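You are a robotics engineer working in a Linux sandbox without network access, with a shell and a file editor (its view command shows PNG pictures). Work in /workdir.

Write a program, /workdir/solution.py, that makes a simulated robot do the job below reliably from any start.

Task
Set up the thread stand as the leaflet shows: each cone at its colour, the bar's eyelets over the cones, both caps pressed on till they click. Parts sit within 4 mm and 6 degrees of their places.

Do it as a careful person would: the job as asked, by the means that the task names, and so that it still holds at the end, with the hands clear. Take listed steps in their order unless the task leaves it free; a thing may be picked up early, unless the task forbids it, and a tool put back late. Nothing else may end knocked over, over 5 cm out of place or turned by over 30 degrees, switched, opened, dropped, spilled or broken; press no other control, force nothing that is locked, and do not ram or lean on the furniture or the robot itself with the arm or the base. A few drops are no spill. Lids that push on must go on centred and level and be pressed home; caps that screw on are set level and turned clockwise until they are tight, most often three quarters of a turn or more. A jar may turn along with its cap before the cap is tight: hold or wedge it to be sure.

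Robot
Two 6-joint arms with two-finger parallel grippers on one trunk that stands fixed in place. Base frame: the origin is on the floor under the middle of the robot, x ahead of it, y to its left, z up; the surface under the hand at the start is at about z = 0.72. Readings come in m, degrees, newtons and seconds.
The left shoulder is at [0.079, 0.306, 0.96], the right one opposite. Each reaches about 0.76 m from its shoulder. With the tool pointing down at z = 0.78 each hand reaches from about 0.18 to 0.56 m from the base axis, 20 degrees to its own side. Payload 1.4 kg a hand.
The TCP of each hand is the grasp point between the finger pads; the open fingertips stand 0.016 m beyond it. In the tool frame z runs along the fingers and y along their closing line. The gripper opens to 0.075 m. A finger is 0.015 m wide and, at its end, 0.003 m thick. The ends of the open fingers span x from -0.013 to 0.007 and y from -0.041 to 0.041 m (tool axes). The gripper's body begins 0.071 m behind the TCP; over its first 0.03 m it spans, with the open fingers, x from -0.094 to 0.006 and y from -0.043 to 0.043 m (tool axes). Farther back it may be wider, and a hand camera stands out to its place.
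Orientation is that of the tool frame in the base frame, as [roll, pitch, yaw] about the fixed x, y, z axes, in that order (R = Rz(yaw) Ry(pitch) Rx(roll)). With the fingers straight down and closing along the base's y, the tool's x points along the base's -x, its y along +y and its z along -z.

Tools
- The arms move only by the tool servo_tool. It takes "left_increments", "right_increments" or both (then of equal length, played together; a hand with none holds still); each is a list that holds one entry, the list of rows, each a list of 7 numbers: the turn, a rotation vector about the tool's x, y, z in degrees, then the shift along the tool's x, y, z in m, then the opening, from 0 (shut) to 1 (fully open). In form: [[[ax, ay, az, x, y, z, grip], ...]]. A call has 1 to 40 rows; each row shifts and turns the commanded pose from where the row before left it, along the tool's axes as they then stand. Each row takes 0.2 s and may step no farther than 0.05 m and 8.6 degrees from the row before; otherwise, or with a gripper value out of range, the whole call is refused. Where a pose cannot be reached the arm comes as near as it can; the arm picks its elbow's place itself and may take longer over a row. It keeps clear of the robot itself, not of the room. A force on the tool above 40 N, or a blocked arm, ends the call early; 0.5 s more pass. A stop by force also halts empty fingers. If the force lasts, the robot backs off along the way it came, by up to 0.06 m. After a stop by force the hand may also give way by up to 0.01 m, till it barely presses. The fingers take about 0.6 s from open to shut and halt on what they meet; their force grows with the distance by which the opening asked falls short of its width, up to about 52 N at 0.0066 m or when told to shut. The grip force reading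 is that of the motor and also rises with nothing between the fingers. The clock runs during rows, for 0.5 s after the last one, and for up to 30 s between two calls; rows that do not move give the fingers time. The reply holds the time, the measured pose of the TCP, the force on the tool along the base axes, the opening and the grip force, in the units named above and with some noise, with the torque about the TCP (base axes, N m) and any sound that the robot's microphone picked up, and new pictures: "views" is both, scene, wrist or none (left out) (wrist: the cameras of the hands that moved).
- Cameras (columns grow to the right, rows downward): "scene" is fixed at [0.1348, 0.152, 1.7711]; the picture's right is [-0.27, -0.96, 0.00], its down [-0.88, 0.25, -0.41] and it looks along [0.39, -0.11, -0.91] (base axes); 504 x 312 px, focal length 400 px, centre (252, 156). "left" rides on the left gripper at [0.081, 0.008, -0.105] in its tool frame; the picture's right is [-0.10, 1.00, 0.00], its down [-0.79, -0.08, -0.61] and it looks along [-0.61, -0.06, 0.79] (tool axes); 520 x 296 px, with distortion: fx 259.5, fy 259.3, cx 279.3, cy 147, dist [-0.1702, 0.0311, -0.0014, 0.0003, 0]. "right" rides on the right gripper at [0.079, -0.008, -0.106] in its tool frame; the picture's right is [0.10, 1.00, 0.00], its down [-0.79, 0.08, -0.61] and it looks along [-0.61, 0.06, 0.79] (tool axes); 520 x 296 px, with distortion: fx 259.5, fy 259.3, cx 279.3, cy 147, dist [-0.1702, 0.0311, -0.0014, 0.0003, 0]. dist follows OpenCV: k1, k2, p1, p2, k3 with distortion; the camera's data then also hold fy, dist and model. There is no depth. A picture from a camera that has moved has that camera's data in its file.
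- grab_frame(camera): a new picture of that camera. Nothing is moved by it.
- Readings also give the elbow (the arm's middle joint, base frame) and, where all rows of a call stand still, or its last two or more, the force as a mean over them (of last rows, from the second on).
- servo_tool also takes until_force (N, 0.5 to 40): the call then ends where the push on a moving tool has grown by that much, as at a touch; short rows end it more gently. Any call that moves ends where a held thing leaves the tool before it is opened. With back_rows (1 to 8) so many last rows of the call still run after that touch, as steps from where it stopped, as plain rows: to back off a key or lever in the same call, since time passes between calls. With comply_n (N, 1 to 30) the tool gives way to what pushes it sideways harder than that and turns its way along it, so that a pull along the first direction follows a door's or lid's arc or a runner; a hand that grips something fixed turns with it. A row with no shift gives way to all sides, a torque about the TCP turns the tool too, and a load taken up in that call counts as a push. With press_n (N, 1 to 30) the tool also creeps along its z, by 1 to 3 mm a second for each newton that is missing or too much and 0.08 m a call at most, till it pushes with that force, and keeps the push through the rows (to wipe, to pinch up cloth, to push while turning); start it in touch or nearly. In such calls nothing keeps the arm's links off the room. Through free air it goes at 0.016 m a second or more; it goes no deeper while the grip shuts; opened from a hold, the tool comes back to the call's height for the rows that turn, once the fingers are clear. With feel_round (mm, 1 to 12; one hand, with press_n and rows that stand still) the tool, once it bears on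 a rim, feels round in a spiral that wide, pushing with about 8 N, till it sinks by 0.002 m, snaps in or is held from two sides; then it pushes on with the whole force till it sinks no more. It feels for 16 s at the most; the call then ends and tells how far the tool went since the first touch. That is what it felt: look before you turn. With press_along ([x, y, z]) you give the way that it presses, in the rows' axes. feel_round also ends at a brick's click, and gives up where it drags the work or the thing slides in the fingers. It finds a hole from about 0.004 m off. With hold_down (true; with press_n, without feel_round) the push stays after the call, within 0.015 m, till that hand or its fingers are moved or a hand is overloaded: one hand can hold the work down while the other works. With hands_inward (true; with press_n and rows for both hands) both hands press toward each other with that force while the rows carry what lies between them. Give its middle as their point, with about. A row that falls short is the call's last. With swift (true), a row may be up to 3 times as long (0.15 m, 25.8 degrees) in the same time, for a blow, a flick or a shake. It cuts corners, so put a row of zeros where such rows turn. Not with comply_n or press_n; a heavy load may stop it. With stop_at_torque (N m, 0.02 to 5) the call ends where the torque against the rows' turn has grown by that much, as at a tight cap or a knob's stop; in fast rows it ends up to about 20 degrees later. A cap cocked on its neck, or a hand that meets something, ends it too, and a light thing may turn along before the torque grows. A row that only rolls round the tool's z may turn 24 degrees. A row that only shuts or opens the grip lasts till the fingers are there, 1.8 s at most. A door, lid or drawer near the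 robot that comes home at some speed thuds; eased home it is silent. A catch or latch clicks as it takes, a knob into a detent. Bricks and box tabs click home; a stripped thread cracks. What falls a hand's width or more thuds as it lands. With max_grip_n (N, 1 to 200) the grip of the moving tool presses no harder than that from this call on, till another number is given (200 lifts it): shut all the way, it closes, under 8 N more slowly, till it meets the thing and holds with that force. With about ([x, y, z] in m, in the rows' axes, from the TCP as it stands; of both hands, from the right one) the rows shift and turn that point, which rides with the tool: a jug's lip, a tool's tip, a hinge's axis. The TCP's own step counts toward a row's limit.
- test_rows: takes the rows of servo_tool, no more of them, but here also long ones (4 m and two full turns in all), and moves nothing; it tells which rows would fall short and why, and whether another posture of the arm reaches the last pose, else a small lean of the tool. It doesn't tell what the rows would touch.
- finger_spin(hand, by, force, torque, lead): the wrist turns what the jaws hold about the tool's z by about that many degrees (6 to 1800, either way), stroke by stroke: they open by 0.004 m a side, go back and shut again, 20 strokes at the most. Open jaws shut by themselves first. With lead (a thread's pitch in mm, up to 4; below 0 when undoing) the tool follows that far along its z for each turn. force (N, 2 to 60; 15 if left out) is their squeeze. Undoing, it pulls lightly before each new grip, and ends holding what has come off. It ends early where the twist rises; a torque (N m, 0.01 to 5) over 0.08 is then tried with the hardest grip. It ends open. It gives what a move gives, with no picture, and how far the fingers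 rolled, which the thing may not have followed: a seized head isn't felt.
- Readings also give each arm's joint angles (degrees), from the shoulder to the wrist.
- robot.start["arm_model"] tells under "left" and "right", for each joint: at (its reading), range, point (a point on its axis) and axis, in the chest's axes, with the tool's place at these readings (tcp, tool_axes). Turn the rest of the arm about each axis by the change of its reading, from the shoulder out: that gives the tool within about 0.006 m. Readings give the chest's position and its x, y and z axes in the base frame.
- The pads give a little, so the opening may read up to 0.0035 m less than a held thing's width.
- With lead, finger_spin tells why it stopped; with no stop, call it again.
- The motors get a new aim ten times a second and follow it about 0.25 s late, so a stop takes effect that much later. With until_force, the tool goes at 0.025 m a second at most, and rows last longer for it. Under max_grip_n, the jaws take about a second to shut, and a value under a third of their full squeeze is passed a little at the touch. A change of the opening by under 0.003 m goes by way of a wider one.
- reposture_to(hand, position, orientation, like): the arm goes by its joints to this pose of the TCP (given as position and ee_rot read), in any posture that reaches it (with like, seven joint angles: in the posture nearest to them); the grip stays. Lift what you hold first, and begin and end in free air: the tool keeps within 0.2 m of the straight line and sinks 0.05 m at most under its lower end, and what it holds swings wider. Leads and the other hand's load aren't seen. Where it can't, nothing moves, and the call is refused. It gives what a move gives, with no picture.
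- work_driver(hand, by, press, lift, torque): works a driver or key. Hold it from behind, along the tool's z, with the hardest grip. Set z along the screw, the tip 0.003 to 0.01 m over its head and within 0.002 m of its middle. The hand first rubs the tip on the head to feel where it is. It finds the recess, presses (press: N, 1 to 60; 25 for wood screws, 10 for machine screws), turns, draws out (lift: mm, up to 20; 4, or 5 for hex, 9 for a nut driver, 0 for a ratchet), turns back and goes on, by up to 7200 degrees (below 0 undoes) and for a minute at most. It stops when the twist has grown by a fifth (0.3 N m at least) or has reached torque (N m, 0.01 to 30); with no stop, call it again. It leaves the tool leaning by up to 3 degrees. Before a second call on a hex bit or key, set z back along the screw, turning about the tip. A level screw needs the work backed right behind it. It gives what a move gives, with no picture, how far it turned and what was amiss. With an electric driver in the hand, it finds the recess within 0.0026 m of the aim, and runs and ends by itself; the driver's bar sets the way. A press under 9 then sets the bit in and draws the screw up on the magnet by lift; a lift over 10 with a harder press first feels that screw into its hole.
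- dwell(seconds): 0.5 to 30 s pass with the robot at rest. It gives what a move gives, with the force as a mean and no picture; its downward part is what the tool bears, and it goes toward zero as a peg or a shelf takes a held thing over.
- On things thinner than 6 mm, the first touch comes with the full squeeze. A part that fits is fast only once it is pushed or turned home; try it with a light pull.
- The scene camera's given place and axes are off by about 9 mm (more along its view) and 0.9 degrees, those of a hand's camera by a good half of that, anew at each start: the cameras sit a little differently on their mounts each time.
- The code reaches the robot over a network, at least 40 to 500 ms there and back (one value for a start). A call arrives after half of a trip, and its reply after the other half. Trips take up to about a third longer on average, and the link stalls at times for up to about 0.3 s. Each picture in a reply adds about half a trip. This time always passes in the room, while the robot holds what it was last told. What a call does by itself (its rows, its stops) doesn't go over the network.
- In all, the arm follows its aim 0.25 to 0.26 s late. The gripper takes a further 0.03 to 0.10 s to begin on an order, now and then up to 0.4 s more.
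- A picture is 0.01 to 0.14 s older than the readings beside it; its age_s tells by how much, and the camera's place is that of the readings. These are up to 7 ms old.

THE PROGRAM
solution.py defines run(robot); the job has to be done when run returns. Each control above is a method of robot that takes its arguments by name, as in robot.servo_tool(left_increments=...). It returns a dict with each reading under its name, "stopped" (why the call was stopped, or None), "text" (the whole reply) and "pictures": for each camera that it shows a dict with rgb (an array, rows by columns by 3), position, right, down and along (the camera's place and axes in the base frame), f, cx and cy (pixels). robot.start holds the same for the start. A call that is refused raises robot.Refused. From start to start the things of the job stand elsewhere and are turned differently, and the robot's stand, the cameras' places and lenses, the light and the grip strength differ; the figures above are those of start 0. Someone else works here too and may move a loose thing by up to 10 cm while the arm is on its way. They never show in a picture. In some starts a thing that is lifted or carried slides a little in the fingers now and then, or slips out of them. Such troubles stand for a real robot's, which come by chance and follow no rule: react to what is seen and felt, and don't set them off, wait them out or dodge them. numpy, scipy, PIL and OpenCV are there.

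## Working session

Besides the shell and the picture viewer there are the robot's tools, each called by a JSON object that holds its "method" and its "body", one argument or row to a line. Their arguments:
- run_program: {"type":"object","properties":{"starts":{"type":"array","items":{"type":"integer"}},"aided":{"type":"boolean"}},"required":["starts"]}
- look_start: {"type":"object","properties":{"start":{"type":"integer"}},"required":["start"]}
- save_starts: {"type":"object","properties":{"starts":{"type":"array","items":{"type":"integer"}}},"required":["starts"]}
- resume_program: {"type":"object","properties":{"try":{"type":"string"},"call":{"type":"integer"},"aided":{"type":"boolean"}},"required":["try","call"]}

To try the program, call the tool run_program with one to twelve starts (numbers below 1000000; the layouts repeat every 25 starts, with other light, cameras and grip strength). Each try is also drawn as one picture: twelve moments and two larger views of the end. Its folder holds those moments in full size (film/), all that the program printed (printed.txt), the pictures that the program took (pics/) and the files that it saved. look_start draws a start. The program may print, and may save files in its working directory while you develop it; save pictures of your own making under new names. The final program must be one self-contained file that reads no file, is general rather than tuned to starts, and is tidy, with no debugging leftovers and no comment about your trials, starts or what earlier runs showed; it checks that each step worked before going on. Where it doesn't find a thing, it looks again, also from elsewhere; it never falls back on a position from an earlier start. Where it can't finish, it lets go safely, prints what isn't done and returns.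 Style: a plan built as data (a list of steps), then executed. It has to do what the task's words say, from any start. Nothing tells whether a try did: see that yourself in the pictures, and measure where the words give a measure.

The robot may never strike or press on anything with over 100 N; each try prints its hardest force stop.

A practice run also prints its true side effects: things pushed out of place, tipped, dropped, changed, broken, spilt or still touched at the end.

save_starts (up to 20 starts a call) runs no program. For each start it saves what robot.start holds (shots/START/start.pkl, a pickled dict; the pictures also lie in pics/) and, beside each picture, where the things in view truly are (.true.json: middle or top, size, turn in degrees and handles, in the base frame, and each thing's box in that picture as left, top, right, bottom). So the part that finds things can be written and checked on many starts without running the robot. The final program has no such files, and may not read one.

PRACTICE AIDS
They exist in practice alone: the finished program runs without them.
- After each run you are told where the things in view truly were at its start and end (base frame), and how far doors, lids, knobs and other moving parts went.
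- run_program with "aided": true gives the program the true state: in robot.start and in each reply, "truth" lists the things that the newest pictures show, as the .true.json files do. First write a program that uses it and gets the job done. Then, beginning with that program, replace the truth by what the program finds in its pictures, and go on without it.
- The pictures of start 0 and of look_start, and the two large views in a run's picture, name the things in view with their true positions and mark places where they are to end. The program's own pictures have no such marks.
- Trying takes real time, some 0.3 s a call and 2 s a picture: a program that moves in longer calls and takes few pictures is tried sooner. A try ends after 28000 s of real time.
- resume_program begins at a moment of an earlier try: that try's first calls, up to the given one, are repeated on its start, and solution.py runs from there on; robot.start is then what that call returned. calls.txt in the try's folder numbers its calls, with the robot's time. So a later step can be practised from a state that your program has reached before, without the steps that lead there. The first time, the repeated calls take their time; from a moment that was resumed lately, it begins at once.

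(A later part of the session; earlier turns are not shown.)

```bash
cd /workdir && cat src/c_see.py src/d_belief.py
```

```text
# ---------------------------------------------------------------- pictures

Fit = namedtuple('Fit', 'pose weight pull score count')
SWELL = 0.3  # pixels by which blur may move a whole outline out or in


def merit(fit):
    return (fit.score - 0.35) * fit.count


def direction_of(normals):
    """The nearest of the eight directions that edges are sorted by."""
    return np.round(bearing(normals) / (np.pi / 8)).astype(int) % 8


class Picture:
    """One picture of a hand camera. All points given to it are in the camera's own frame."""

    def __init__(self, data):
        self.rgb = data['rgb'].astype(np.float32)
        self.size = np.array(self.rgb.shape[1::-1])
        self.focal = np.array([data['f'], data.get('fy', data['f'])])
        self.centre = np.array([data['cx'], data['cy']])
        self.lens = np.array(data.get('dist', np.zeros(5)), float)
        self.masked = np.zeros(self.rgb.shape[:2], np.uint8)
        self.maps = {}
        self.tint = None

    def pixels(self, points):
        depth = np.maximum(points[..., 2], 1e-3)
        x, y = points[..., 0] / depth, points[..., 1] / depth
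        k1, k2, p1, p2, k3 = self.lens
        r2 = x * x + y * y
        radial = 1 + r2 * (k1 + r2 * (k2 + r2 * k3))
        bent = np.stack([x * radial + 2 * p1 * x * y + p2 * (r2 + 2 * x * x),
                         y * radial + 2 * p2 * x * y + p1 * (r2 + 2 * y * y)], -1)
        return np.clip(bent * self.focal + self.centre, -9999, 9999)

    def cells(self, pixels, border=3):
        """Rows and columns of the pixels, and which of them show the room."""
        ok = ((pixels > border) & (pixels < self.size - 1 - border)).all(-1)
        index = np.where(ok[..., None], pixels, 0).round().astype(int)
        return index[..., 1], index[..., 0], ok & (self.masked[index[..., 1], index[..., 0]] == 0)

    def mask(self, points):
        cv2.fillConvexPoly(self.masked, cv2.convexHull(self.pixels(points).round().astype(np.int32)), 1)

    def mask_gripper(self, tool, opening):
        for corners in both_fingers(np.r_[FINGER, FINGER_ROOT], opening) + [PALM]:
            rim = np.concatenate([np.linspace(a, b, 5) for a, b in zip(corners, np.roll(corners, -1, 0))])
            cv2.fillPoly(self.masked, [self.pixels(apply(tool, rim * MM)).round().astype(np.int32)], 1)
        self.masked = cv2.dilate(self.masked, np.ones((5, 5), np.uint8))

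    def outline(self, shape, pose, blockers=(), anywhere=False):
        """The shape's edge points that are in sight, with their pixels and their normals in the picture."""
        points, tangents = shape.edges(place_of(inverse(pose)))
        seen = apply(pose, points)
        pixels = self.pixels(seen)
        ok = (seen[:, 2] > 0.02) & (self.cells(pixels)[2] | anywhere) & self.unblocked(seen, blockers)
        along = self.pixels(apply(pose, points[ok] + 1e-4 * tangents[ok])) - pixels[ok]
        return points[ok], pixels[ok], unit(along[:, ::-1] * (-1, 1))

    @staticmethod
    def unblocked(points, blockers):
        free = np.ones(len(points), bool)
        for shape, pose, margin in blockers:
            back = inverse(pose)
            free &= ~shape.hides(place_of(back), apply(back, points), margin)
        return free

    def slopes(self, pose, points, normals):
        """How far the edge points move along their normals for a twist of the shape."""
        moved = self.pixels(apply(pose, points + 1e-5 * np.r_[np.zeros((1, 3)), np.eye(3)][:, None]))
        slope = ((moved[1:] - moved[0]) * normals).sum(2).T / 1e-5
        return np.c_[slope, np.cross(points, slope)]

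    def steps_across(self, pixels, normals, reach):
        """The places and heights of the colour steps along each normal."""
        offsets = np.arange(-reach - 2, reach + 2.01, 0.5)
        grid = (pixels[:, None, None] + offsets[:, None, None] * normals[:, None, None]
                + np.array([-1, 0, 1])[:, None] * (normals[:, ::-1] * (1, -1))[:, None, None])
        values = cv2.remap(self.rgb, grid.reshape(len(pixels), -1, 2).astype(np.float32), None,
                           cv2.INTER_CUBIC, borderMode=cv2.BORDER_REPLICATE)
        values = values.reshape(len(pixels), -1, 3, 3).mean(2)
        height = norm(values[:, 3:] - values[:, :-3], axis=2)
        before, here, after = height[:, :-2], height[:, 1:-1], height[:, 2:]
        peak = (here > before) & (here >= after)
        finer = 0.25 * (before - after) / np.minimum(before - 2 * here + after, -1e-6)
        return offsets[1:-4] + 0.75 + np.where(peak, finer, 0), np.where(peak, here, 0)

    def fit(self, shape, expected, doubt, blockers=(), start=None, slack=3.0):
        """Draws the shape's outline onto the picture's edges, from slack pixels off."""
        pose = expected if start is None else start
        for width in [w for w in (4.0, 2.5, 1.6) if w <= slack] + [1.1, 0.7]:
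            points, pixels, normals = self.outline(shape, pose, blockers)
            if len(points) < 6:
                return Fit(pose, np.zeros((6, 6)), np.zeros(6), 0.0, 0)
            offsets, heights = self.steps_across(pixels, normals, np.ceil(2.5 * width))
            strength = np.minimum(heights / 12, 1) ** 2 * np.sqrt(np.minimum(heights / 40, 1))
            slopes, home, step = self.slopes(pose, points, normals), to_twist(inverse(pose) @ expected), np.zeros(6)
            for _ in range(4):
                belief = strength * np.exp(-0.5 * ((offsets - (slopes @ step)[:, None]) / width) ** 2)
                total = belief.sum(1)
                trust = total / (total + 0.15)
                swelling = trust @ slopes / (trust.sum() + (width / SWELL) ** 2)
                weighted = (slopes - swelling).T * trust / width ** 2
                weight, pull = weighted @ slopes, weighted @ ((belief * offsets).sum(1) / (total + 1e-9))
                step = home + doubt @ np.linalg.solve(np.eye(6) + weight @ doubt, pull - weight @ home)
            pose = pose @ from_twist(step)
        return Fit(pose, weight, pull - weight @ step, trust.mean(), len(trust))

    def edge_map(self, blur):
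        """For eight directions, how near each pixel lies to an edge across that direction."""
        if blur not in self.maps:
            smooth = cv2.GaussianBlur(self.rgb, (0, 0), 0.8)
            gx, gy = cv2.Sobel(smooth, cv2.CV_32F, 1, 0) / 8, cv2.Sobel(smooth, cv2.CV_32F, 0, 1) / 8
            xx, xy, yy = (gx * gx).sum(2), (gx * gy).sum(2), (gy * gy).sum(2)
            strength = np.minimum(np.sqrt(xx + yy) / 10, 1) * (self.masked == 0)
            angle = 0.5 * np.arctan2(2 * xy, xx - yy)
            layers = [(strength * np.cos(angle - k * np.pi / 8) ** 8).astype(np.float32) for k in range(8)]
            self.maps[blur] = np.array([cv2.GaussianBlur(cv2.dilate(layer, np.ones((blur, blur), np.uint8)),
                                                         (0, 0), blur / 3) for layer in layers])
        return self.maps[blur]

    def straight_edges(self):
        """For each long straight edge, the rays through its two ends."""
        ends = cv2.createLineSegmentDetector().detect(self.rgb.mean(2).astype(np.uint8))[0].reshape(-1, 2, 2)
        flat = cv2.undistortPoints((ends.reshape(-1, 1, 2) - self.centre) / self.focal, np.eye(3), self.lens)
        rays = unit(np.insert(flat.reshape(-1, 2, 2), Z, 1, 2))
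        return rays[(norm(ends[:, 0] - ends[:, 1], axis=1) > 18) & self.cells(ends.mean(1))[2]]

    def edge_scores(self, shape, typical, poses, blur, blockers=()):
        """How well the outline, as it looks at a typical pose, meets edges at each of the poses."""
        points, _, normals = self.outline(shape, typical, blockers, anywhere=True)
        every = max(1, len(points) // 70)
        direction = direction_of(normals[::every])
        rows, columns, ok = self.cells(self.pixels(apply(poses, points[::every])))
        return ((self.edge_map(blur)[direction, rows, columns] - 0.35) * ok).sum(1) / max(1, len(direction))

    def step_scores(self, shape, typical, poses, blockers):
        """Like edge_scores, for an outline between two plain areas; thin printed lines don't count."""
        points, _, normals = self.outline(shape, typical, blockers)
        pixels, logs = self.pixels(apply(poses, points)), np.log(cv2.medianBlur(self.rgb, 5) + 6)
        sides = [self.cells(pixels + side * normals) for side in (-2, 2)]
        steps = norm(logs[sides[0][:2]] - logs[sides[1][:2]], axis=-1) * sides[0][2] * sides[1][2]
        return np.sqrt(np.minimum(steps, 0.4)).sum(-1)

    def search(self, shape, expected, doubt, blockers=(), start=None, within=None, draws=1500, tries=3):
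        """Like fit, for a shape whose place is known too roughly for that."""
        start = expected if start is None else start
        steps = np.random.default_rng(0).multivariate_normal(np.zeros(6), doubt if within is None else within,
                                                             draws, method='eigh', check_valid='ignore')
        scores = self.edge_scores(shape, start, start @ from_twist(steps), 5, blockers)
        fits = [self.fit(shape, expected, doubt, blockers, start @ from_twist(steps[i]))
                for i in np.argsort(-scores)[:tries]]
        return max(fits, key=merit)

    def features(self):
        """Brightness and two hues for each pixel, as logarithms."""
        if 'features' not in self.maps:
            logs = np.log(cv2.GaussianBlur(self.rgb, (0, 0), 0.7) + 6)
            self.maps['features'] = logs @ np.array([[1 / 3, 1, 0.5], [1 / 3, -1, 0.5], [1 / 3, 0, -1]], np.float32)
        return self.maps['features']

    def colour_map(self, colour):
        """How much each pixel looks like the colour, measured against the table's."""
        if colour not in self.maps:
            if colour == 'vivid':
                self.maps[colour] = np.max([self.colour_map(c) for c in THREADS], 0)
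            else:
                middle, width = COLOURS[colour]
                off = np.maximum(np.abs(self.features() - self.tint - middle) / width - 1, 0)
                self.maps[colour] = np.exp(-2 * (off ** 2).sum(2))
        return self.maps[colour]

    def colour_scores(self, shape, poses, blockers=()):
        """The share of the shape's painted points that show their colour, and the share in sight."""
        scores, shares = [], []
        for colour, points in shape.probes:
            seen = apply(poses, points)
            rows, columns, ok = self.cells(self.pixels(seen))
            ok &= self.unblocked(seen.reshape(-1, 3), blockers).reshape(ok.shape)
            scores.append((self.colour_map(colour)[rows, columns] * ok).sum(-1) / np.maximum(ok.sum(-1), 1))
            shares.append(ok.mean(-1))
        return np.mean(scores, 0), np.mean(shares, 0)


# ---------------------------------------------------------------- what the robot believes

class Belief:
    """A Kalman filter over a tree of poses. Doubts are twists in each pose's own axes."""

    def __init__(self):
        self.doubt = np.zeros((0, 0))
        self.members = []

    def add(self, member, doubt):
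        member.slots = len(self.doubt) + np.arange(len(doubt))
        self.doubt = np.pad(self.doubt, (0, len(doubt)))
        self.members.append(member)
        self.loosen(member, doubt)
        return member

    def remove(self, member):
        self.members.remove(member)
        self.doubt = np.delete(np.delete(self.doubt, member.slots, 0), member.slots, 1)
        for other in self.members:
            other.slots = other.slots - len(member.slots) * (other.slots > member.slots[0])

    def loosen(self, member, doubt):
        self.doubt[np.ix_(member.slots, member.slots)] += doubt

    def fade(self, slots, keep, doubt):
        """Keeps only a share of what is known about these slots, and adds new doubt."""
        self.doubt[slots] *= keep
        self.doubt[:, slots] *= keep
        self.doubt[np.ix_(slots, slots)] += doubt

    def reset(self, thing, parent, local, doubt):
        thing.parent, thing.local = parent, local
        self.fade(thing.slots, 0, doubt)

    def slopes(self, member):
        out = np.zeros((6, len(self.doubt)))
        if member is not None:
            if member.parent is not None:
                out = adjoint(inverse(member.local)) @ self.slopes(member.parent)
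            out[:, member.slots] += member.own_slopes()
        return out

    def relative(self, origin, member):
        """The member's pose as seen from origin (None is the room), and its slopes over the state."""
        pose = member.pose if origin is None else inverse(origin.pose) @ member.pose
        return pose, self.slopes(member) - adjoint(inverse(pose)) @ self.slopes(origin)

    def doubt_between(self, origin, member):
        slopes = self.relative(origin, member)[1]
        return slopes @ self.doubt @ slopes.T

    def attach(self, thing, parent):
        """From now on the thing rides with this parent."""
        local, slopes = self.relative(parent, thing)
        change = np.eye(len(self.doubt))
        change[thing.slots] = slopes
        self.doubt = change @ self.doubt @ change.T
        thing.parent, thing.local = parent, local

    def spin(self, thing, angle):
        """Turns the frame of a round thing about its axis, which changes nothing."""
        change = np.eye(len(self.doubt))
        change[np.ix_(thing.slots, thing.slots)] = adjoint(turn(Z, -angle))
        self.doubt = change @ self.doubt @ change.T
        thing.local = thing.local @ turn(Z, angle)

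    def surprise(self, origin, member, measured, weight):
        """The squared distance, in standard deviations, of a measured pose from the expected one."""
        pose, slopes = self.relative(origin, member)
        off = to_twist(inverse(pose) @ measured)
        return off @ np.linalg.solve(np.eye(6) + weight @ slopes @ self.doubt @ slopes.T, weight @ off)

    def absorb(self, origin, member, measured, weight, pull=np.zeros(6)):
        """Takes in a measured pose of the member, with its inverse covariance."""
        total = np.zeros(len(self.doubt))
        for _ in range(4):
            pose, slopes = self.relative(origin, member)
            off = to_twist(inverse(pose) @ measured) + slopes @ total
            linked = self.doubt @ slopes.T
            gain = linked @ np.linalg.inv(np.eye(6) + weight @ slopes @ linked)
            step = gain @ (weight @ off + pull) - total
            total += step
            for other in self.members:
                other.correct(step[other.slots])
            if np.abs(step).max() < 2e-3:
                break
        self.doubt -= gain @ weight @ linked.T
        self.doubt = (self.doubt + self.doubt.T) / 2


class Thing:
    """Anything with a pose: a part, the stand, a camera."""

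    def __init__(self, kind, parent, local):
        self.kind, self.parent, self.local = kind, parent, local
        self.seat = None
        self.sightings = self.misses = self.tries = 0

    @property
    def shape(self):
        return SHAPES[self.kind]

    @property
    def pose(self):
        return self.local if self.parent is None else self.parent.pose @ self.local

    @property
    def middle(self):
        return apply(self.pose, self.shape.middle)

    @staticmethod
    def own_slopes():
        return np.eye(6)

    def correct(self, step):
        self.local = self.local @ from_twist(step)


FRICTION = np.array([0.28, 0.8, 0.6, 0.6, 0.48, 0.33]) * DEG
PLAY = np.array([3.0, 0.8, 0.5, 0.2, 1.9, 1.1]) * 1e-3
JOINT_ZEROS = np.array([0, 0, -13.77, 13.79, -90, 0]) * DEG
USUAL = np.array([0, 35, 60, 50, 0, 0]) * DEG
REST = np.array([8, -12, 95, 82, 0, 0]) * DEG
DRIFT = np.array([0.06, 0.07, 0.1, 0.12, 0.1, 0.1]) * DEG
STRETCHED = 30 * DEG  # with the elbow bent less than this, the joints trail more and settle slowly
FLEX = 0.08  # what share of a joint's strain bends the link beyond it


class Arm:
    """One arm: its readings, and the errors that lie between them and the fingers' true pose.

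    The errors are, six of each: the joints' zeros, gains, sag and play, a drift that is
    forgotten as the arm moves, the pose of the arm's root and that of the fingers.
    """

    parent = None

    def __init__(self, side, start, belief):
        self.side, self.belief = side, belief
        model = start['arm_model'][side]
        self.root = shift(np.add(start['chest position'], (*model['point'][0][:2], model['point'][1][2])))
        self.errors = np.zeros(42)
        self.errors[18:24] = -PLAY
        widths = np.r_[[0.04] * 6, [0.008] * 6, [0.005] * 6, [0.0006] * 6, DRIFT]
        belief.add(self, np.diag(np.r_[widths ** 2, np.diag(spread(7, 1.2)), np.diag(spread(1.5, 0.4))]))
        self.slack, self.strain = np.zeros(6), np.zeros(6)
        self.q = self.joints_in(start)
        self.command = self.q.copy()
        self.opening = start[side + '_opening']
        self.lead = np.array([-FRICTION, FRICTION])
        self.grip = 1.0
        self.adrift = True
        self.held = self.hold = None
        self.refresh()
        self.rest = self.true_frames(REST * (np.sign(self.root[1, 3]), 1, 1, 1, 1, 1))
        picture = start['pictures'][side]
        mount = shift(picture['position'])
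        mount[:3, :3] = Rotation.from_matrix(np.c_[picture['right'], picture['down'], picture['along']]).as_matrix()
        self.camera = belief.add(Thing('camera', self, inverse(self.read_pose(start)) @ mount), spread(6, 0.6))

    def read_pose(self, reply):
        pose = shift(reply[self.side + '_position'])
        pose[:3, :3] = Rotation.from_euler('xyz', reply[self.side + '_ee_rot'], degrees=True).as_matrix()
        return pose

    def joints_in(self, reply):
        """The joint angles, made finer than they are read by way of the tool's position."""
        q = np.radians(reply[self.side + '_joint angles'])[[0, 1, 3, 4, 5, 6]] + JOINT_ZEROS
        q = q * (-1, 1, 1, 1, -1, -1) if self.side == 'left' else q
        frames = forward(q)
        off = to_twist(inverse(self.root @ frames[6]) @ self.read_pose(reply)) * (7, 7, 7, 1, 1, 1)
        slopes = jacobian(frames) * np.c_[[7, 7, 7, 1, 1, 1]]
        return q + np.linalg.solve(slopes.T @ slopes + np.eye(6), slopes.T @ off)

    @staticmethod
    def bends(q, slack):
        return np.stack(np.broadcast_arrays(1.0, q - USUAL, weight_torques(forward(q)), slack, 1.0), -2)

    def true_frames(self, q, slack=0.0):
        bent = q + (self.bends(q, slack) * self.errors[:30].reshape(5, 6)).sum(-2)
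        frames = self.root @ from_twist(self.errors[30:36]) @ forward(bent)
        frames[..., 6, :, :] = frames[..., 6, :, :] @ from_twist(self.errors[36:])
        return frames

    def joints_for(self, pose, slack=0.0):
        """The readings at which the fingers truly stand at the pose, and how far inside their limits."""
        root, fingers = self.root @ from_twist(self.errors[30:36]), from_twist(self.errors[36:])
        bent = backward(inverse(root) @ pose @ inverse(fingers))
        q = bent
        for _ in range(2):
            q = bent - (self.bends(q, slack) * self.errors[:30].reshape(5, 6)).sum(-2)
        room = np.minimum(q - LIMITS[0], LIMITS[1] - q).min(-1)
        return q, np.where(bent[..., 2] > 0, room, -1.0)

    def refresh(self):
        self.frames = self.true_frames(self.q - FLEX * self.strain, self.slack)
        self.pose = self.frames[6]

    def own_slopes(self):
        joints = jacobian(self.frames)
        root = adjoint(inverse(self.pose) @ self.root @ from_twist(self.errors[30:36]))
        return np.concatenate([joints * row for row in self.bends(self.q, self.slack)] + [root, np.eye(6)], 1)

    def correct(self, step):
        self.errors += step
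        self.refresh()

    def follow(self, reply, commands=()):
        """Takes in the readings after these commands: on which side of its play each joint lies, and
        its strain, which is its lag beyond what friction explains."""
        q, motor, last = self.joints_in(reply), self.q, self.q
        for command in commands:
            motor = np.clip(motor, command - FRICTION, command + FRICTION)
            stop = np.where(np.abs(motor - q) > 0.35 * DEG, motor, last)
            self.slack, last = np.clip(self.slack + (stop - last) / PLAY, -1, 1), stop
        lag = commands[-1] - q if len(commands) else np.zeros(6)
        bound = 2.5 * FRICTION * (1 + (STRETCHED / 1.5 / max(q[2], LIMITS[0, 2])) ** 4)
        strain = lag - np.clip(lag, -bound, bound)
        self.slack = np.where(strain, np.sign(strain), np.clip(self.slack + (q - last) / PLAY, -1, 1))
        way = norm(q - self.q) + 10 * norm(strain - self.strain)
        keep = np.exp(-(way + 0.01 * (way > 0.1 * DEG)) / 0.4)
        self.errors[24:30] *= keep
        drift = np.diag(DRIFT ** 2 + (2 * FLEX * norm(strain)) ** 2)
        self.belief.fade(self.slots[24:30], keep, drift * (1 - keep ** 2))
        self.q, self.strain, self.opening = q, strain, reply[self.side + '_opening']
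        self.refresh()
```

```bash
cd /workdir && cat src/e_scene.py
```

```text
# ---------------------------------------------------------------- the scene, kept up by looking

WANTED = {'pad': 4, 'holder': 4, **dict.fromkeys(CONES, 1), 'rack': 1, 'mast': 2, 'bar': 1, 'cap': 2}
FIXTURES = ('leaflet', 'walls')
TOPPLING = ('mast', 'bar')  # kinds that may still fall when they have been seated
TRUNK_FRONT = 0.168
BATCH = 400
MODEL_DOUBT = spread(0.2, 0.08)


def on_table(shape, pose, mm, askew=0.0):
    """The doubt about a thing that rests within so many mm of a pose, and so many degrees off the level."""
    carry = adjoint(inverse(pose) @ shift(apply(pose, shape.middle)))
    return carry @ spread(np.array([mm, mm, 0.15 + askew / 2]),
                          np.array([0.1 + askew, 0.1 + askew, mm * MM / DEG / max(shape.size, 0.03)])) @ carry.T


class Scene:
    def __init__(self, start):
        self.belief = Belief()
        self.arms = [Arm(side, start, self.belief) for side in ('right', 'left')]
        self.base = self.leaflet = None
        self.things = []
        self.threads = np.zeros((len(SPINDLES), len(THREADS)))
        self.leaflet_votes = -100 * np.abs(place_of(LEAFLET_PLACES)[:, Y])
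        self.astray = set()  # kinds of which one may lie anywhere and anyhow
        self.leads = {}  # for a kind that has gone missing, where it was last
        self.nooks = {}  # for a kind, the parents and poses into which one may have dropped
        self.letdowns = []  # poses of a hand at which something went wrong
        for arm in self.arms:
            self.find_fingers(arm, Picture(start['pictures'][arm.side]))

    def add(self, kind, parent, local, doubt):
        self.things.append(self.belief.add(Thing(kind, parent, local), doubt))
        return self.things[-1]

    def remove(self, thing):
        for child in [other for other in self.things if other.parent is thing]:
            self.remove(child)
        self.things.remove(thing)
        self.belief.remove(thing)

    def lose(self, thing):
        """Takes out a thing that isn't where it was believed to be."""
        if thing in self.things:
            if thing.sightings > 1:
                self.astray.add(thing.kind)
            if thing.seat:
                self.nooks[thing.kind] = [(thing.parent, thing.local)]
            self.leads[thing.kind] = thing.middle
            self.remove(thing)

    def loose(self, kind=None):
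        return [thing for thing in self.things if thing.kind in ((kind,) if kind else WANTED)
                and thing.seat is None and not isinstance(thing.parent, Arm)]

    def seated(self):
        """The thing that sits at its place, for each step that is done."""
        return {thing.seat[:2]: thing for thing in self.things if thing.seat}

    def count(self, kind):
        doubted = [thing for thing in self.loose(kind) if thing.misses]
        return sum(thing.kind == kind for thing in self.things) - len(doubted)

    def lacking(self):
        return [kind for kind, count in WANTED.items() if self.count(kind) < count]

    def other(self, arm):
        return self.arms[arm is self.arms[0]]

    # -------- known things

    def take(self, origin, member, fit, gate=25):
        """Feeds a fit to the filter unless it is too far from what is expected."""
        soften = np.linalg.inv(np.eye(6) + fit.weight @ MODEL_DOUBT)
        if self.belief.surprise(origin, member, fit.pose, soften @ fit.weight) > gate:
            return False
        self.belief.absorb(origin, member, fit.pose, soften @ fit.weight, soften @ fit.pull)
        return True

    def find_fingers(self, arm, picture):
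        """The fingers' outline tells where the camera sits on the hand."""
        doubt = self.belief.doubt_between(arm.camera, arm)
        fit = picture.search(fingers_shape(arm.opening), inverse(arm.camera.local), doubt, draws=4000, tries=6)
        arm.knows_camera = fit.score > 0.7 and self.take(arm.camera, arm, fit)

    def blockers(self, camera, shape=None, pose=None, without=None):
        """What may hide a shape at this pose in the camera's frame."""
        back, other = inverse(camera.pose), self.other(camera.parent)
        found = [(thing.shape, back @ thing.pose, 1.5 * MM) for thing in self.things if thing is not without]
        found.append((hand_shape(round(other.opening, 3)), back @ other.pose, 2 * MM))
        if shape is None:
            return found
        middle = apply(pose, shape.middle)

        def in_line(blocker, at, _):
            centre = apply(at, blocker.middle)
            share = np.clip(centre @ middle / (middle @ middle), 0, 1)
            return norm(centre - share * middle) < blocker.size + shape.size

        return [blocker for blocker in found if in_line(*blocker)]

    def in_sight(self, arm, eye, points):
        """Which of the points the arm's camera would see from there."""
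        back = shift(-eye) @ arm.camera.pose
        blockers = [(shape, back @ pose, 0) for shape, pose, _ in self.blockers(arm.camera)]
        return Picture.unblocked(points - eye, blockers)

    def track(self, picture, camera, thing, shifts):
        """Fits one known thing, which may have shifted by any of these doubts.

        True if it is there, False if it isn't, None if the picture can't tell.
        """
        shape, pose = thing.shape, inverse(camera.pose) @ thing.pose
        middle = apply(pose, shape.middle)
        if middle[2] + shape.size < 0.02 or norm(middle) > 0.62:
            return None
        blockers = self.blockers(camera, shape, pose, thing)
        points, _, normals = picture.outline(shape, pose, blockers)
        if len(points) < 14:
            return None
        slopes = picture.slopes(pose, points, normals)
        share = len(points) / len(shape.edges(place_of(inverse(pose)))[0])

        def match(doubt):
            blur = np.sqrt(((slopes @ doubt) * slopes).sum(1).mean())
            if blur < 1.6:
                return picture.fit(shape, pose, doubt, blockers, slack=2.5 * blur), blur
            draws = int(min(40000, 300 + 40 * blur ** 2))
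            return picture.search(shape, pose, doubt, blockers, draws=draws, tries=3 if blur < 8 else 10), blur

        doubt, shifted = self.belief.doubt_between(camera, thing), None
        fit, blur = match(doubt)
        if blur > 2.5 and share < 0.3:
            return None
        for more in shifts:
            if fit.score < 0.85:
                rival, rival_blur = match(doubt + more)
                self.note(thing, rival, rival_blur, -1)
                if rival.score > max(fit.score + 0.08, 0.66) and merit(rival) > merit(fit) + 2:
                    fit, blur, shifted = rival, rival_blur, more
        self.note(thing, fit, blur, share)
        if fit.score > (0.55 if blur < 2.5 else 0.62) and fit.count >= 12:
            if shifted is None and self.take(camera, thing, fit):
                return True
            if shifts:
                self.belief.loosen(thing, shifts[0] if shifted is None else shifted)
                if self.take(camera, thing, fit):
                    return True
        return False if share > 0.55 or (shifts and len(points) > 30) else None

    def orient(self, picture, camera, mast):
        """Turns a lying mast end for end if the picture shows its pin at the other end."""
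        pose, doubt = inverse(camera.pose) @ mast.pose, spread(np.array([1.5, 1.5, 12]), np.array([1, 1, 0]))
        blockers = self.blockers(camera, mast.shape, pose, mast)
        kept, turned = (picture.search(mast.shape, way, doubt, blockers) for way in (pose, pose @ END_FOR_END))
        self.note('orient', mast.pose, merit(kept), merit(turned))
        if merit(turned) > merit(kept) + 3:
            self.belief.reset(mast, None, camera.pose @ turned.pose, doubt)

    def note(self, *args):
        pass

    def see(self, arm, data, hunt=(), focus=None, shifts=()):
        """Takes in a picture, and looks for things that lack or are of the kinds to hunt. Gives track's verdicts."""
        picture, camera = Picture(data), arm.camera
        if not arm.knows_camera:
            self.find_fingers(arm, picture)
        picture.mask_gripper(inverse(camera.local), arm.opening)
        if self.base is None and not self.find_base(picture, camera):
            return {}
        known = [thing for thing in self.things if thing.kind not in FIXTURES]
        if focus in self.loose('mast') and lies(focus.pose):
            self.orient(picture, camera, focus)
        known.sort(key=lambda thing: (thing is not self.base, bool(thing.misses), thing is focus, thing.parent is None))
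        verdicts = {thing: self.track(picture, camera, thing, shifts if thing is focus else ()) for thing in known}
        seen = [thing for thing in known if verdicts[thing]]
        for thing, verdict in verdicts.items():
            if verdict:
                thing.sightings, thing.misses = thing.sightings + 1, 0
                self.belief.loosen(thing, spread(np.array([0.05, 0.05, 0.0]), 0) * (thing is not self.base))
            elif verdict is False and seen and thing not in [other.parent for other in seen]:
                thing.misses += 1
        for thing in self.loose() + [thing for thing in self.seated().values() if thing.kind in TOPPLING]:
            if thing.misses > min(1, thing.sightings - 1):
                self.lose(thing)
        camera.sightings += len(seen)
        if camera.sightings and self.find_tint(picture, camera, self.base.pose):
            if verdicts[self.base]:
                self.read_labels(picture, camera)
                self.place_leaflet(picture, camera)
            for kind in WANTED:
                if kind in self.lacking() or (kind in hunt and kind not in (*OBLONG, 'mast')):
                    verdicts.update(dict.fromkeys(self.find(picture, camera, kind), True))
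        return verdicts

    # -------- new things

    def find_tint(self, picture, camera, base):
        """The table's colour in this picture, against which other colours are told."""
        grid = np.mgrid[-0.17:0.27:0.015, -0.47:0.38:0.015, 0:1].reshape(3, -1).T
        grid = grid[(grid[:, 0] < -0.06) | (np.abs(grid[:, 1]) > 0.23)]
        rows, columns, ok = picture.cells(picture.pixels(apply(inverse(camera.pose) @ base, grid)))
        features = picture.features()[rows[ok], columns[ok]]
        features = features[features[:, 2] > np.percentile(features[:, 2], 70) - 0.12] if len(features) else features
        if len(features) >= 20:
            picture.tint = np.median(features, 0)
        return picture.tint is not None

    def find_base(self, picture, camera):
        guess = shift((0.5, 0.02, TABLE))
        if not self.find_tint(picture, camera, guess):
            return False
        base = self.add('base', None, guess, spread(np.array([55, 55, 0.05]), np.array([0.02, 0.02, 3])))
        expected, doubt = inverse(camera.pose) @ guess, self.belief.doubt_between(camera, base)
        steps = np.random.default_rng(1).multivariate_normal(np.zeros(6), doubt, 60000, method='eigh')
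        poses = expected @ from_twist(steps)
        colour, share = picture.colour_scores(base.shape, poses)
        poses = poses[np.argsort(-colour * (share > 0.4))[:1500]]
        order = np.argsort(-picture.edge_scores(base.shape, poses[0], poses, 9))
        fit = max((picture.search(base.shape, expected, doubt, start=pose, within=doubt / 80, tries=2)
                   for pose in poses[order[:8]]), key=merit)
        if fit.score < 0.66 or fit.count < 150 or not self.take(camera, base, fit):
            self.remove(base)
            return False
        self.base = base
        self.leaflet = self.add('leaflet', base, LEAFLET_PLACES[len(LEAFLET_PLACES) // 2], spread(0, 0))
        self.add('walls', base, np.eye(4), spread(0, 0))
        return True

    def read_labels(self, picture, camera):
        """Gathers votes on which colour each spindle's label has."""
        points = apply(inverse(camera.pose) @ self.base.pose, self.base.shape.probes[1][1])
        rows, columns, ok = picture.cells(picture.pixels(points))
        ok &= picture.unblocked(points, self.blockers(camera, without=self.base))
        for i, colour in enumerate(THREADS):
            self.threads[:, i] += (picture.colour_map(colour)[rows, columns] * ok).reshape(len(SPINDLES), -1).sum(1)

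    def place_leaflet(self, picture, camera):
        """Gathers votes on where the leaflet's two sides are."""
        back, blockers = inverse(camera.pose), self.blockers(camera, without=self.leaflet)
        poses = back @ self.base.pose @ LEAFLET_PLACES
        self.leaflet_votes += picture.step_scores(self.leaflet.shape, back @ self.leaflet.pose, poses, blockers)
        self.leaflet.local = LEAFLET_PLACES[self.leaflet_votes.argmax()]

    def label_cones(self):
        """The cone that belongs on each spindle."""
        order = max(itertools.permutations(range(len(THREADS))),
                    key=lambda order: self.threads[range(len(order)), order].sum())
        return [CONES[i] for i in order]

    def free_spots(self, step, rim, gap, ignore=()):
        """Places on the table, this far inside its rim and this far from all things."""
        low, high = TABLE_TOP[0] + rim, TABLE_TOP[1] - rim
        spots = apply(self.base.pose, np.mgrid[low[0]:high[0]:step, low[1]:high[1]:step, 0:1].reshape(3, -1).T)
        return spots[self.distance(spots + 5 * MM * UP, ignore, within=2 * gap) > gap]

    def plate_spots(self, step):
        """Places on the stand's plate, and just beyond its rim, where nothing stands."""
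        low, high = PLATE_AREA
        spots = apply(self.base.pose, np.mgrid[low[0]:high[0]:step, low[1]:high[1]:step, PLATE * MM:1].reshape(3, -1).T)
        return spots[self.distance(spots + 9 * MM * UP) > 6 * MM]

    def on_plate(self, thing):
        place = apply(inverse(self.base.pose), thing.middle)[:2]
        return ((PLATE_AREA[0] < place) & (place < PLATE_AREA[1])).all()

    def guesses(self, picture, camera, kind, stance, spots):
        """Poses in this stance at which the picture shows the kind's colour, their edge scores, and their groups."""
        shape, back, blockers = SHAPES[kind], inverse(camera.pose), self.blockers(camera)
        sectors = np.zeros((1, 1))
        if kind in OBLONG or 0.1 < lean(stance) < 3:
            colour, points = shape.probes[0]
            painted = spots + apply(stance, points.mean(0))[2] * UP
            rows, columns, ok = picture.cells(picture.pixels(apply(back, painted)))
            spots = spots[picture.colour_map(colour)[rows, columns] * ok > 0.5]
            sectors = np.arange(0, 180 if kind in RACKS[::2] else 360, 4 if shape.size > 0.06 else 10) * DEG
            sectors = sectors.reshape(-1, 5 if shape.size > 0.06 else 3)
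        tiles, found = spots[:, :2] // 0.08, [(np.zeros((0, 4, 4)), np.zeros(0), np.zeros(0))]
        for tile, yaws in itertools.product(np.unique(tiles, axis=0), sectors):
            here = spots[(tiles == tile).all(1)]
            facing = bearing(here[0] - place_of(camera.pose))
            poses = (shift(here)[:, None] @ turn(Z, facing + yaws) @ stance).reshape(-1, 4, 4)
            colour, share = picture.colour_scores(shape, back @ poses)
            poses = poses[(colour > 0.65) & (share > 0.5)]
            if len(poses):
                scores = picture.edge_scores(shape, back @ poses[len(poses) // 2], back @ poses, 5)
                found.append((poses[scores > 0.1], scores[scores > 0.1], np.full((scores > 0.1).sum(), yaws[0])))
        poses, scores, groups = map(np.concatenate, zip(*found))
        best = np.argsort(-scores)[:4000]
        colour, share = picture.colour_scores(shape, back @ poses[best], blockers)
        best = best[(colour > 0.65) & (share > 0.5)]
        return poses[best], scores[best], groups[best] + 100 * lean(stance)

    def find(self, picture, camera, kind):
        """Looks for things of this kind that aren't known yet."""
        nooks = self.nooks.get(kind, []) + [(rack, shift(np.array(seat) * MM)) for rack in self.loose('rack')
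                                            for seat in RACK_SEATS if kind == 'mast']
        doubt = spread(np.array([1, 1, 2]), np.array([1, 1, 0.3]))
        found = [self.confirm(picture, camera, kind, parent, [local], [doubt])
                 for parent, local in nooks if parent in self.things]
        if kind != 'mast':
            found += self.comb(picture, camera, kind, kind in self.astray and kind != 'rack')
        return [thing for thing in found if thing]

    def comb(self, picture, camera, kind, astray):
        """Looks over the table; for a thing that is astray also over the plate, and in all its stances."""
        most, single, found = WANTED[kind] + 3, kind in OBLONG, []
        if kind == 'rack':
            kind = RACKS[max(0, WANTED['mast'] - self.count('mast'))]
        shape, spots = SHAPES[kind], self.free_spots(5 * MM, 0, 6 * MM)
        spots = np.r_[spots, self.plate_spots(5 * MM)] if astray else spots
        spots = spots[norm(spots - place_of(camera.pose), axis=1) < 0.58]
        stances = STANCES[kind] + SLANTS.get(kind, []) if astray else STANCES[kind][:1]
        poses, scores, groups = map(np.concatenate, zip(*[self.guesses(picture, camera, kind, stance, spots)
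                                                          for stance in stances]))
        middles = apply(poses, shape.middle)
        for _ in range(most):
            if not len(scores) or scores.max() < 0.12 or (single and found):
                break
            away = norm(middles - middles[scores.argmax()], axis=1)
            near = np.flatnonzero((away < 0.012 + 0.3 * shape.size) & (scores > 0.5 * scores.max()))
            near = near[np.argsort(-scores[near])]
            rivals = poses[near[np.sort(np.unique(groups[near], return_index=True)[1])][:12 if astray else 3]]
            for askew in (0, 8) if astray else (0,):
                doubts = [on_table(shape, pose, 6, askew) for pose in rivals]
                thing = self.confirm(picture, camera, kind, None, rivals, doubts)
                if thing:
                    found.append(thing)
                    break
            scores[away < (0.03 if thing else 0.012)] = -1
        return found

    def has_room(self, shape, pose):
        hull = apply(pose, shape.hull)
        return min(self.distance(hull).min(), hull[:, Z].min() - TABLE) > -6 * MM

    def confirm(self, picture, camera, kind, parent, rivals, doubts):
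        """Adds a thing near the best of the rival poses if its outline and its colour are both there."""
        shape, best, best_score = SHAPES[kind], None, 0.68
        view, slopes = self.belief.relative(parent, camera)
        alike = [(thing.shape, inverse(camera.pose) @ thing.pose, 0) for thing in self.things if thing.kind == kind]
        for local, doubt in zip(rivals, doubts):
            expected = inverse(view) @ local
            blockers, carried = self.blockers(camera, shape, expected), adjoint(inverse(expected)) @ slopes
            fit = picture.search(shape, expected, doubt + carried @ self.belief.doubt @ carried.T, blockers, draws=400)
            colour = picture.colour_scores(shape, fit.pose, blockers)[0]
            share = fit.count / max(1, len(shape.edges(place_of(inverse(fit.pose)))[0]))
            probes = apply(fit.pose, shape.probes[0][1])
            apart = (self.distance(apply(camera.pose, probes), [parent]) > 0).mean()
            unexplained = picture.unblocked(3 * probes, alike).mean()
            self.note(Thing(kind, None, local), fit, -colour, share)
            plain = share > 0.55 and apart == 1 if parent is None else share > 0.3 and apart > 0.6
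            score = fit.score - 0.04 * (lean(local) > 45 * DEG)
            if plain and colour > 0.65 and unexplained > 0.4 and score > best_score:
                if parent or kind not in self.astray or self.has_room(shape, camera.pose @ fit.pose):
                    best, best_score = (fit, local, doubt), score
        if best is None:
            return None
        thing = self.add(kind, parent, *best[1:])
        if not self.take(camera, thing, best[0]):
            self.remove(thing)
            return None
        thing.sightings = 1
        if kind in RACKS:
            thing.kind = 'rack'
            for seat in RACK_SEATS[:RACKS.index(kind)]:
                self.add('mast', thing, shift(np.array(seat) * MM), spread(0.7, np.array([1, 1, 0]))).sightings = 1
        return thing

    # -------- room to move

    def distance(self, points, ignore=(), within=0.06):
        """How far each point lies from all things; no more than within is told."""
        flat = points.reshape(-1, 3)
        least = np.full(len(flat), within)
        for thing in self.things:
            if thing not in ignore and not isinstance(thing.parent, Arm):
                local = apply(inverse(thing.pose), flat)
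                near = ((local > thing.shape.low - within) & (local < thing.shape.high + within)).all(1)
                if near.any():
                    least[near] = np.minimum(least[near], thing.shape.distance(local[near]))
        return least.reshape(points.shape[:-1])

    def clearance(self, arm, q, opening, ignore=(), load=None, alone=False):
        """The least gap round the arm at these joints, with the load in its hand; alone, the other arm is at rest."""
        if len(q) > BATCH:
            return np.concatenate([self.clearance(arm, q[i:i + BATCH], opening, ignore, load, alone)
                                   for i in range(0, len(q), BATCH)])
        frames = arm.true_frames(q)
        balls, radii = arm_balls(frames, opening)
        gaps = np.minimum(self.distance(balls, ignore) - radii, over_table(balls[..., Z], radii))
        own, other = arm_balls(frames)[0], arm_balls(self.other(arm).rest if alone else self.other(arm).frames)
        apart = norm(own[:, :, None] - other[0], axis=3) - other[1][:, None] - other[1]
        as_read = apply(arm.root @ forward(q)[:, 6], COARSE_HAND[:, :3])
        trunk = np.maximum(as_read[..., X] - TRUNK_FRONT, as_read[..., Z] - 0.9) - COARSE_HAND[:, 3]
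        least = np.min([gaps.min(1), apart.min((1, 2)) - 0.035, trunk.min(1)], 0)
        if load is not None:
            points = apply(frames[:, 6], load)
            least = np.minimum(least, np.minimum(self.distance(points, ignore), points[..., 2] - TABLE).min(1))
        return least


def over_table(heights, radii):
    """The gaps to the table of balls at these heights; the fingers, whose balls are points, may graze it."""
    height = heights - radii - TABLE
    return np.where(radii > 0, height + 2 * MM, np.where(height > 0, height + 12 * MM, 12 * MM + 12 * height))


def arm_balls(frames, opening=None):
    """Middles and radii of balls that fill the hand and the forearm; a few coarse ones if no opening is told."""
    hand = COARSE_HAND if opening is None else hand_balls(round(opening, 3))
    elbow, wrist = frames[..., 2:3, :3, 3], frames[..., 3:4, :3, 3]
    forearm = wrist + (elbow - wrist) * np.linspace(0, 1, 5)[:, None]
    return np.concatenate([apply(frames[..., 6, :, :], hand[:, :3]), forearm], -2), np.r_[hand[:, 3], [0.04] * 5]
```

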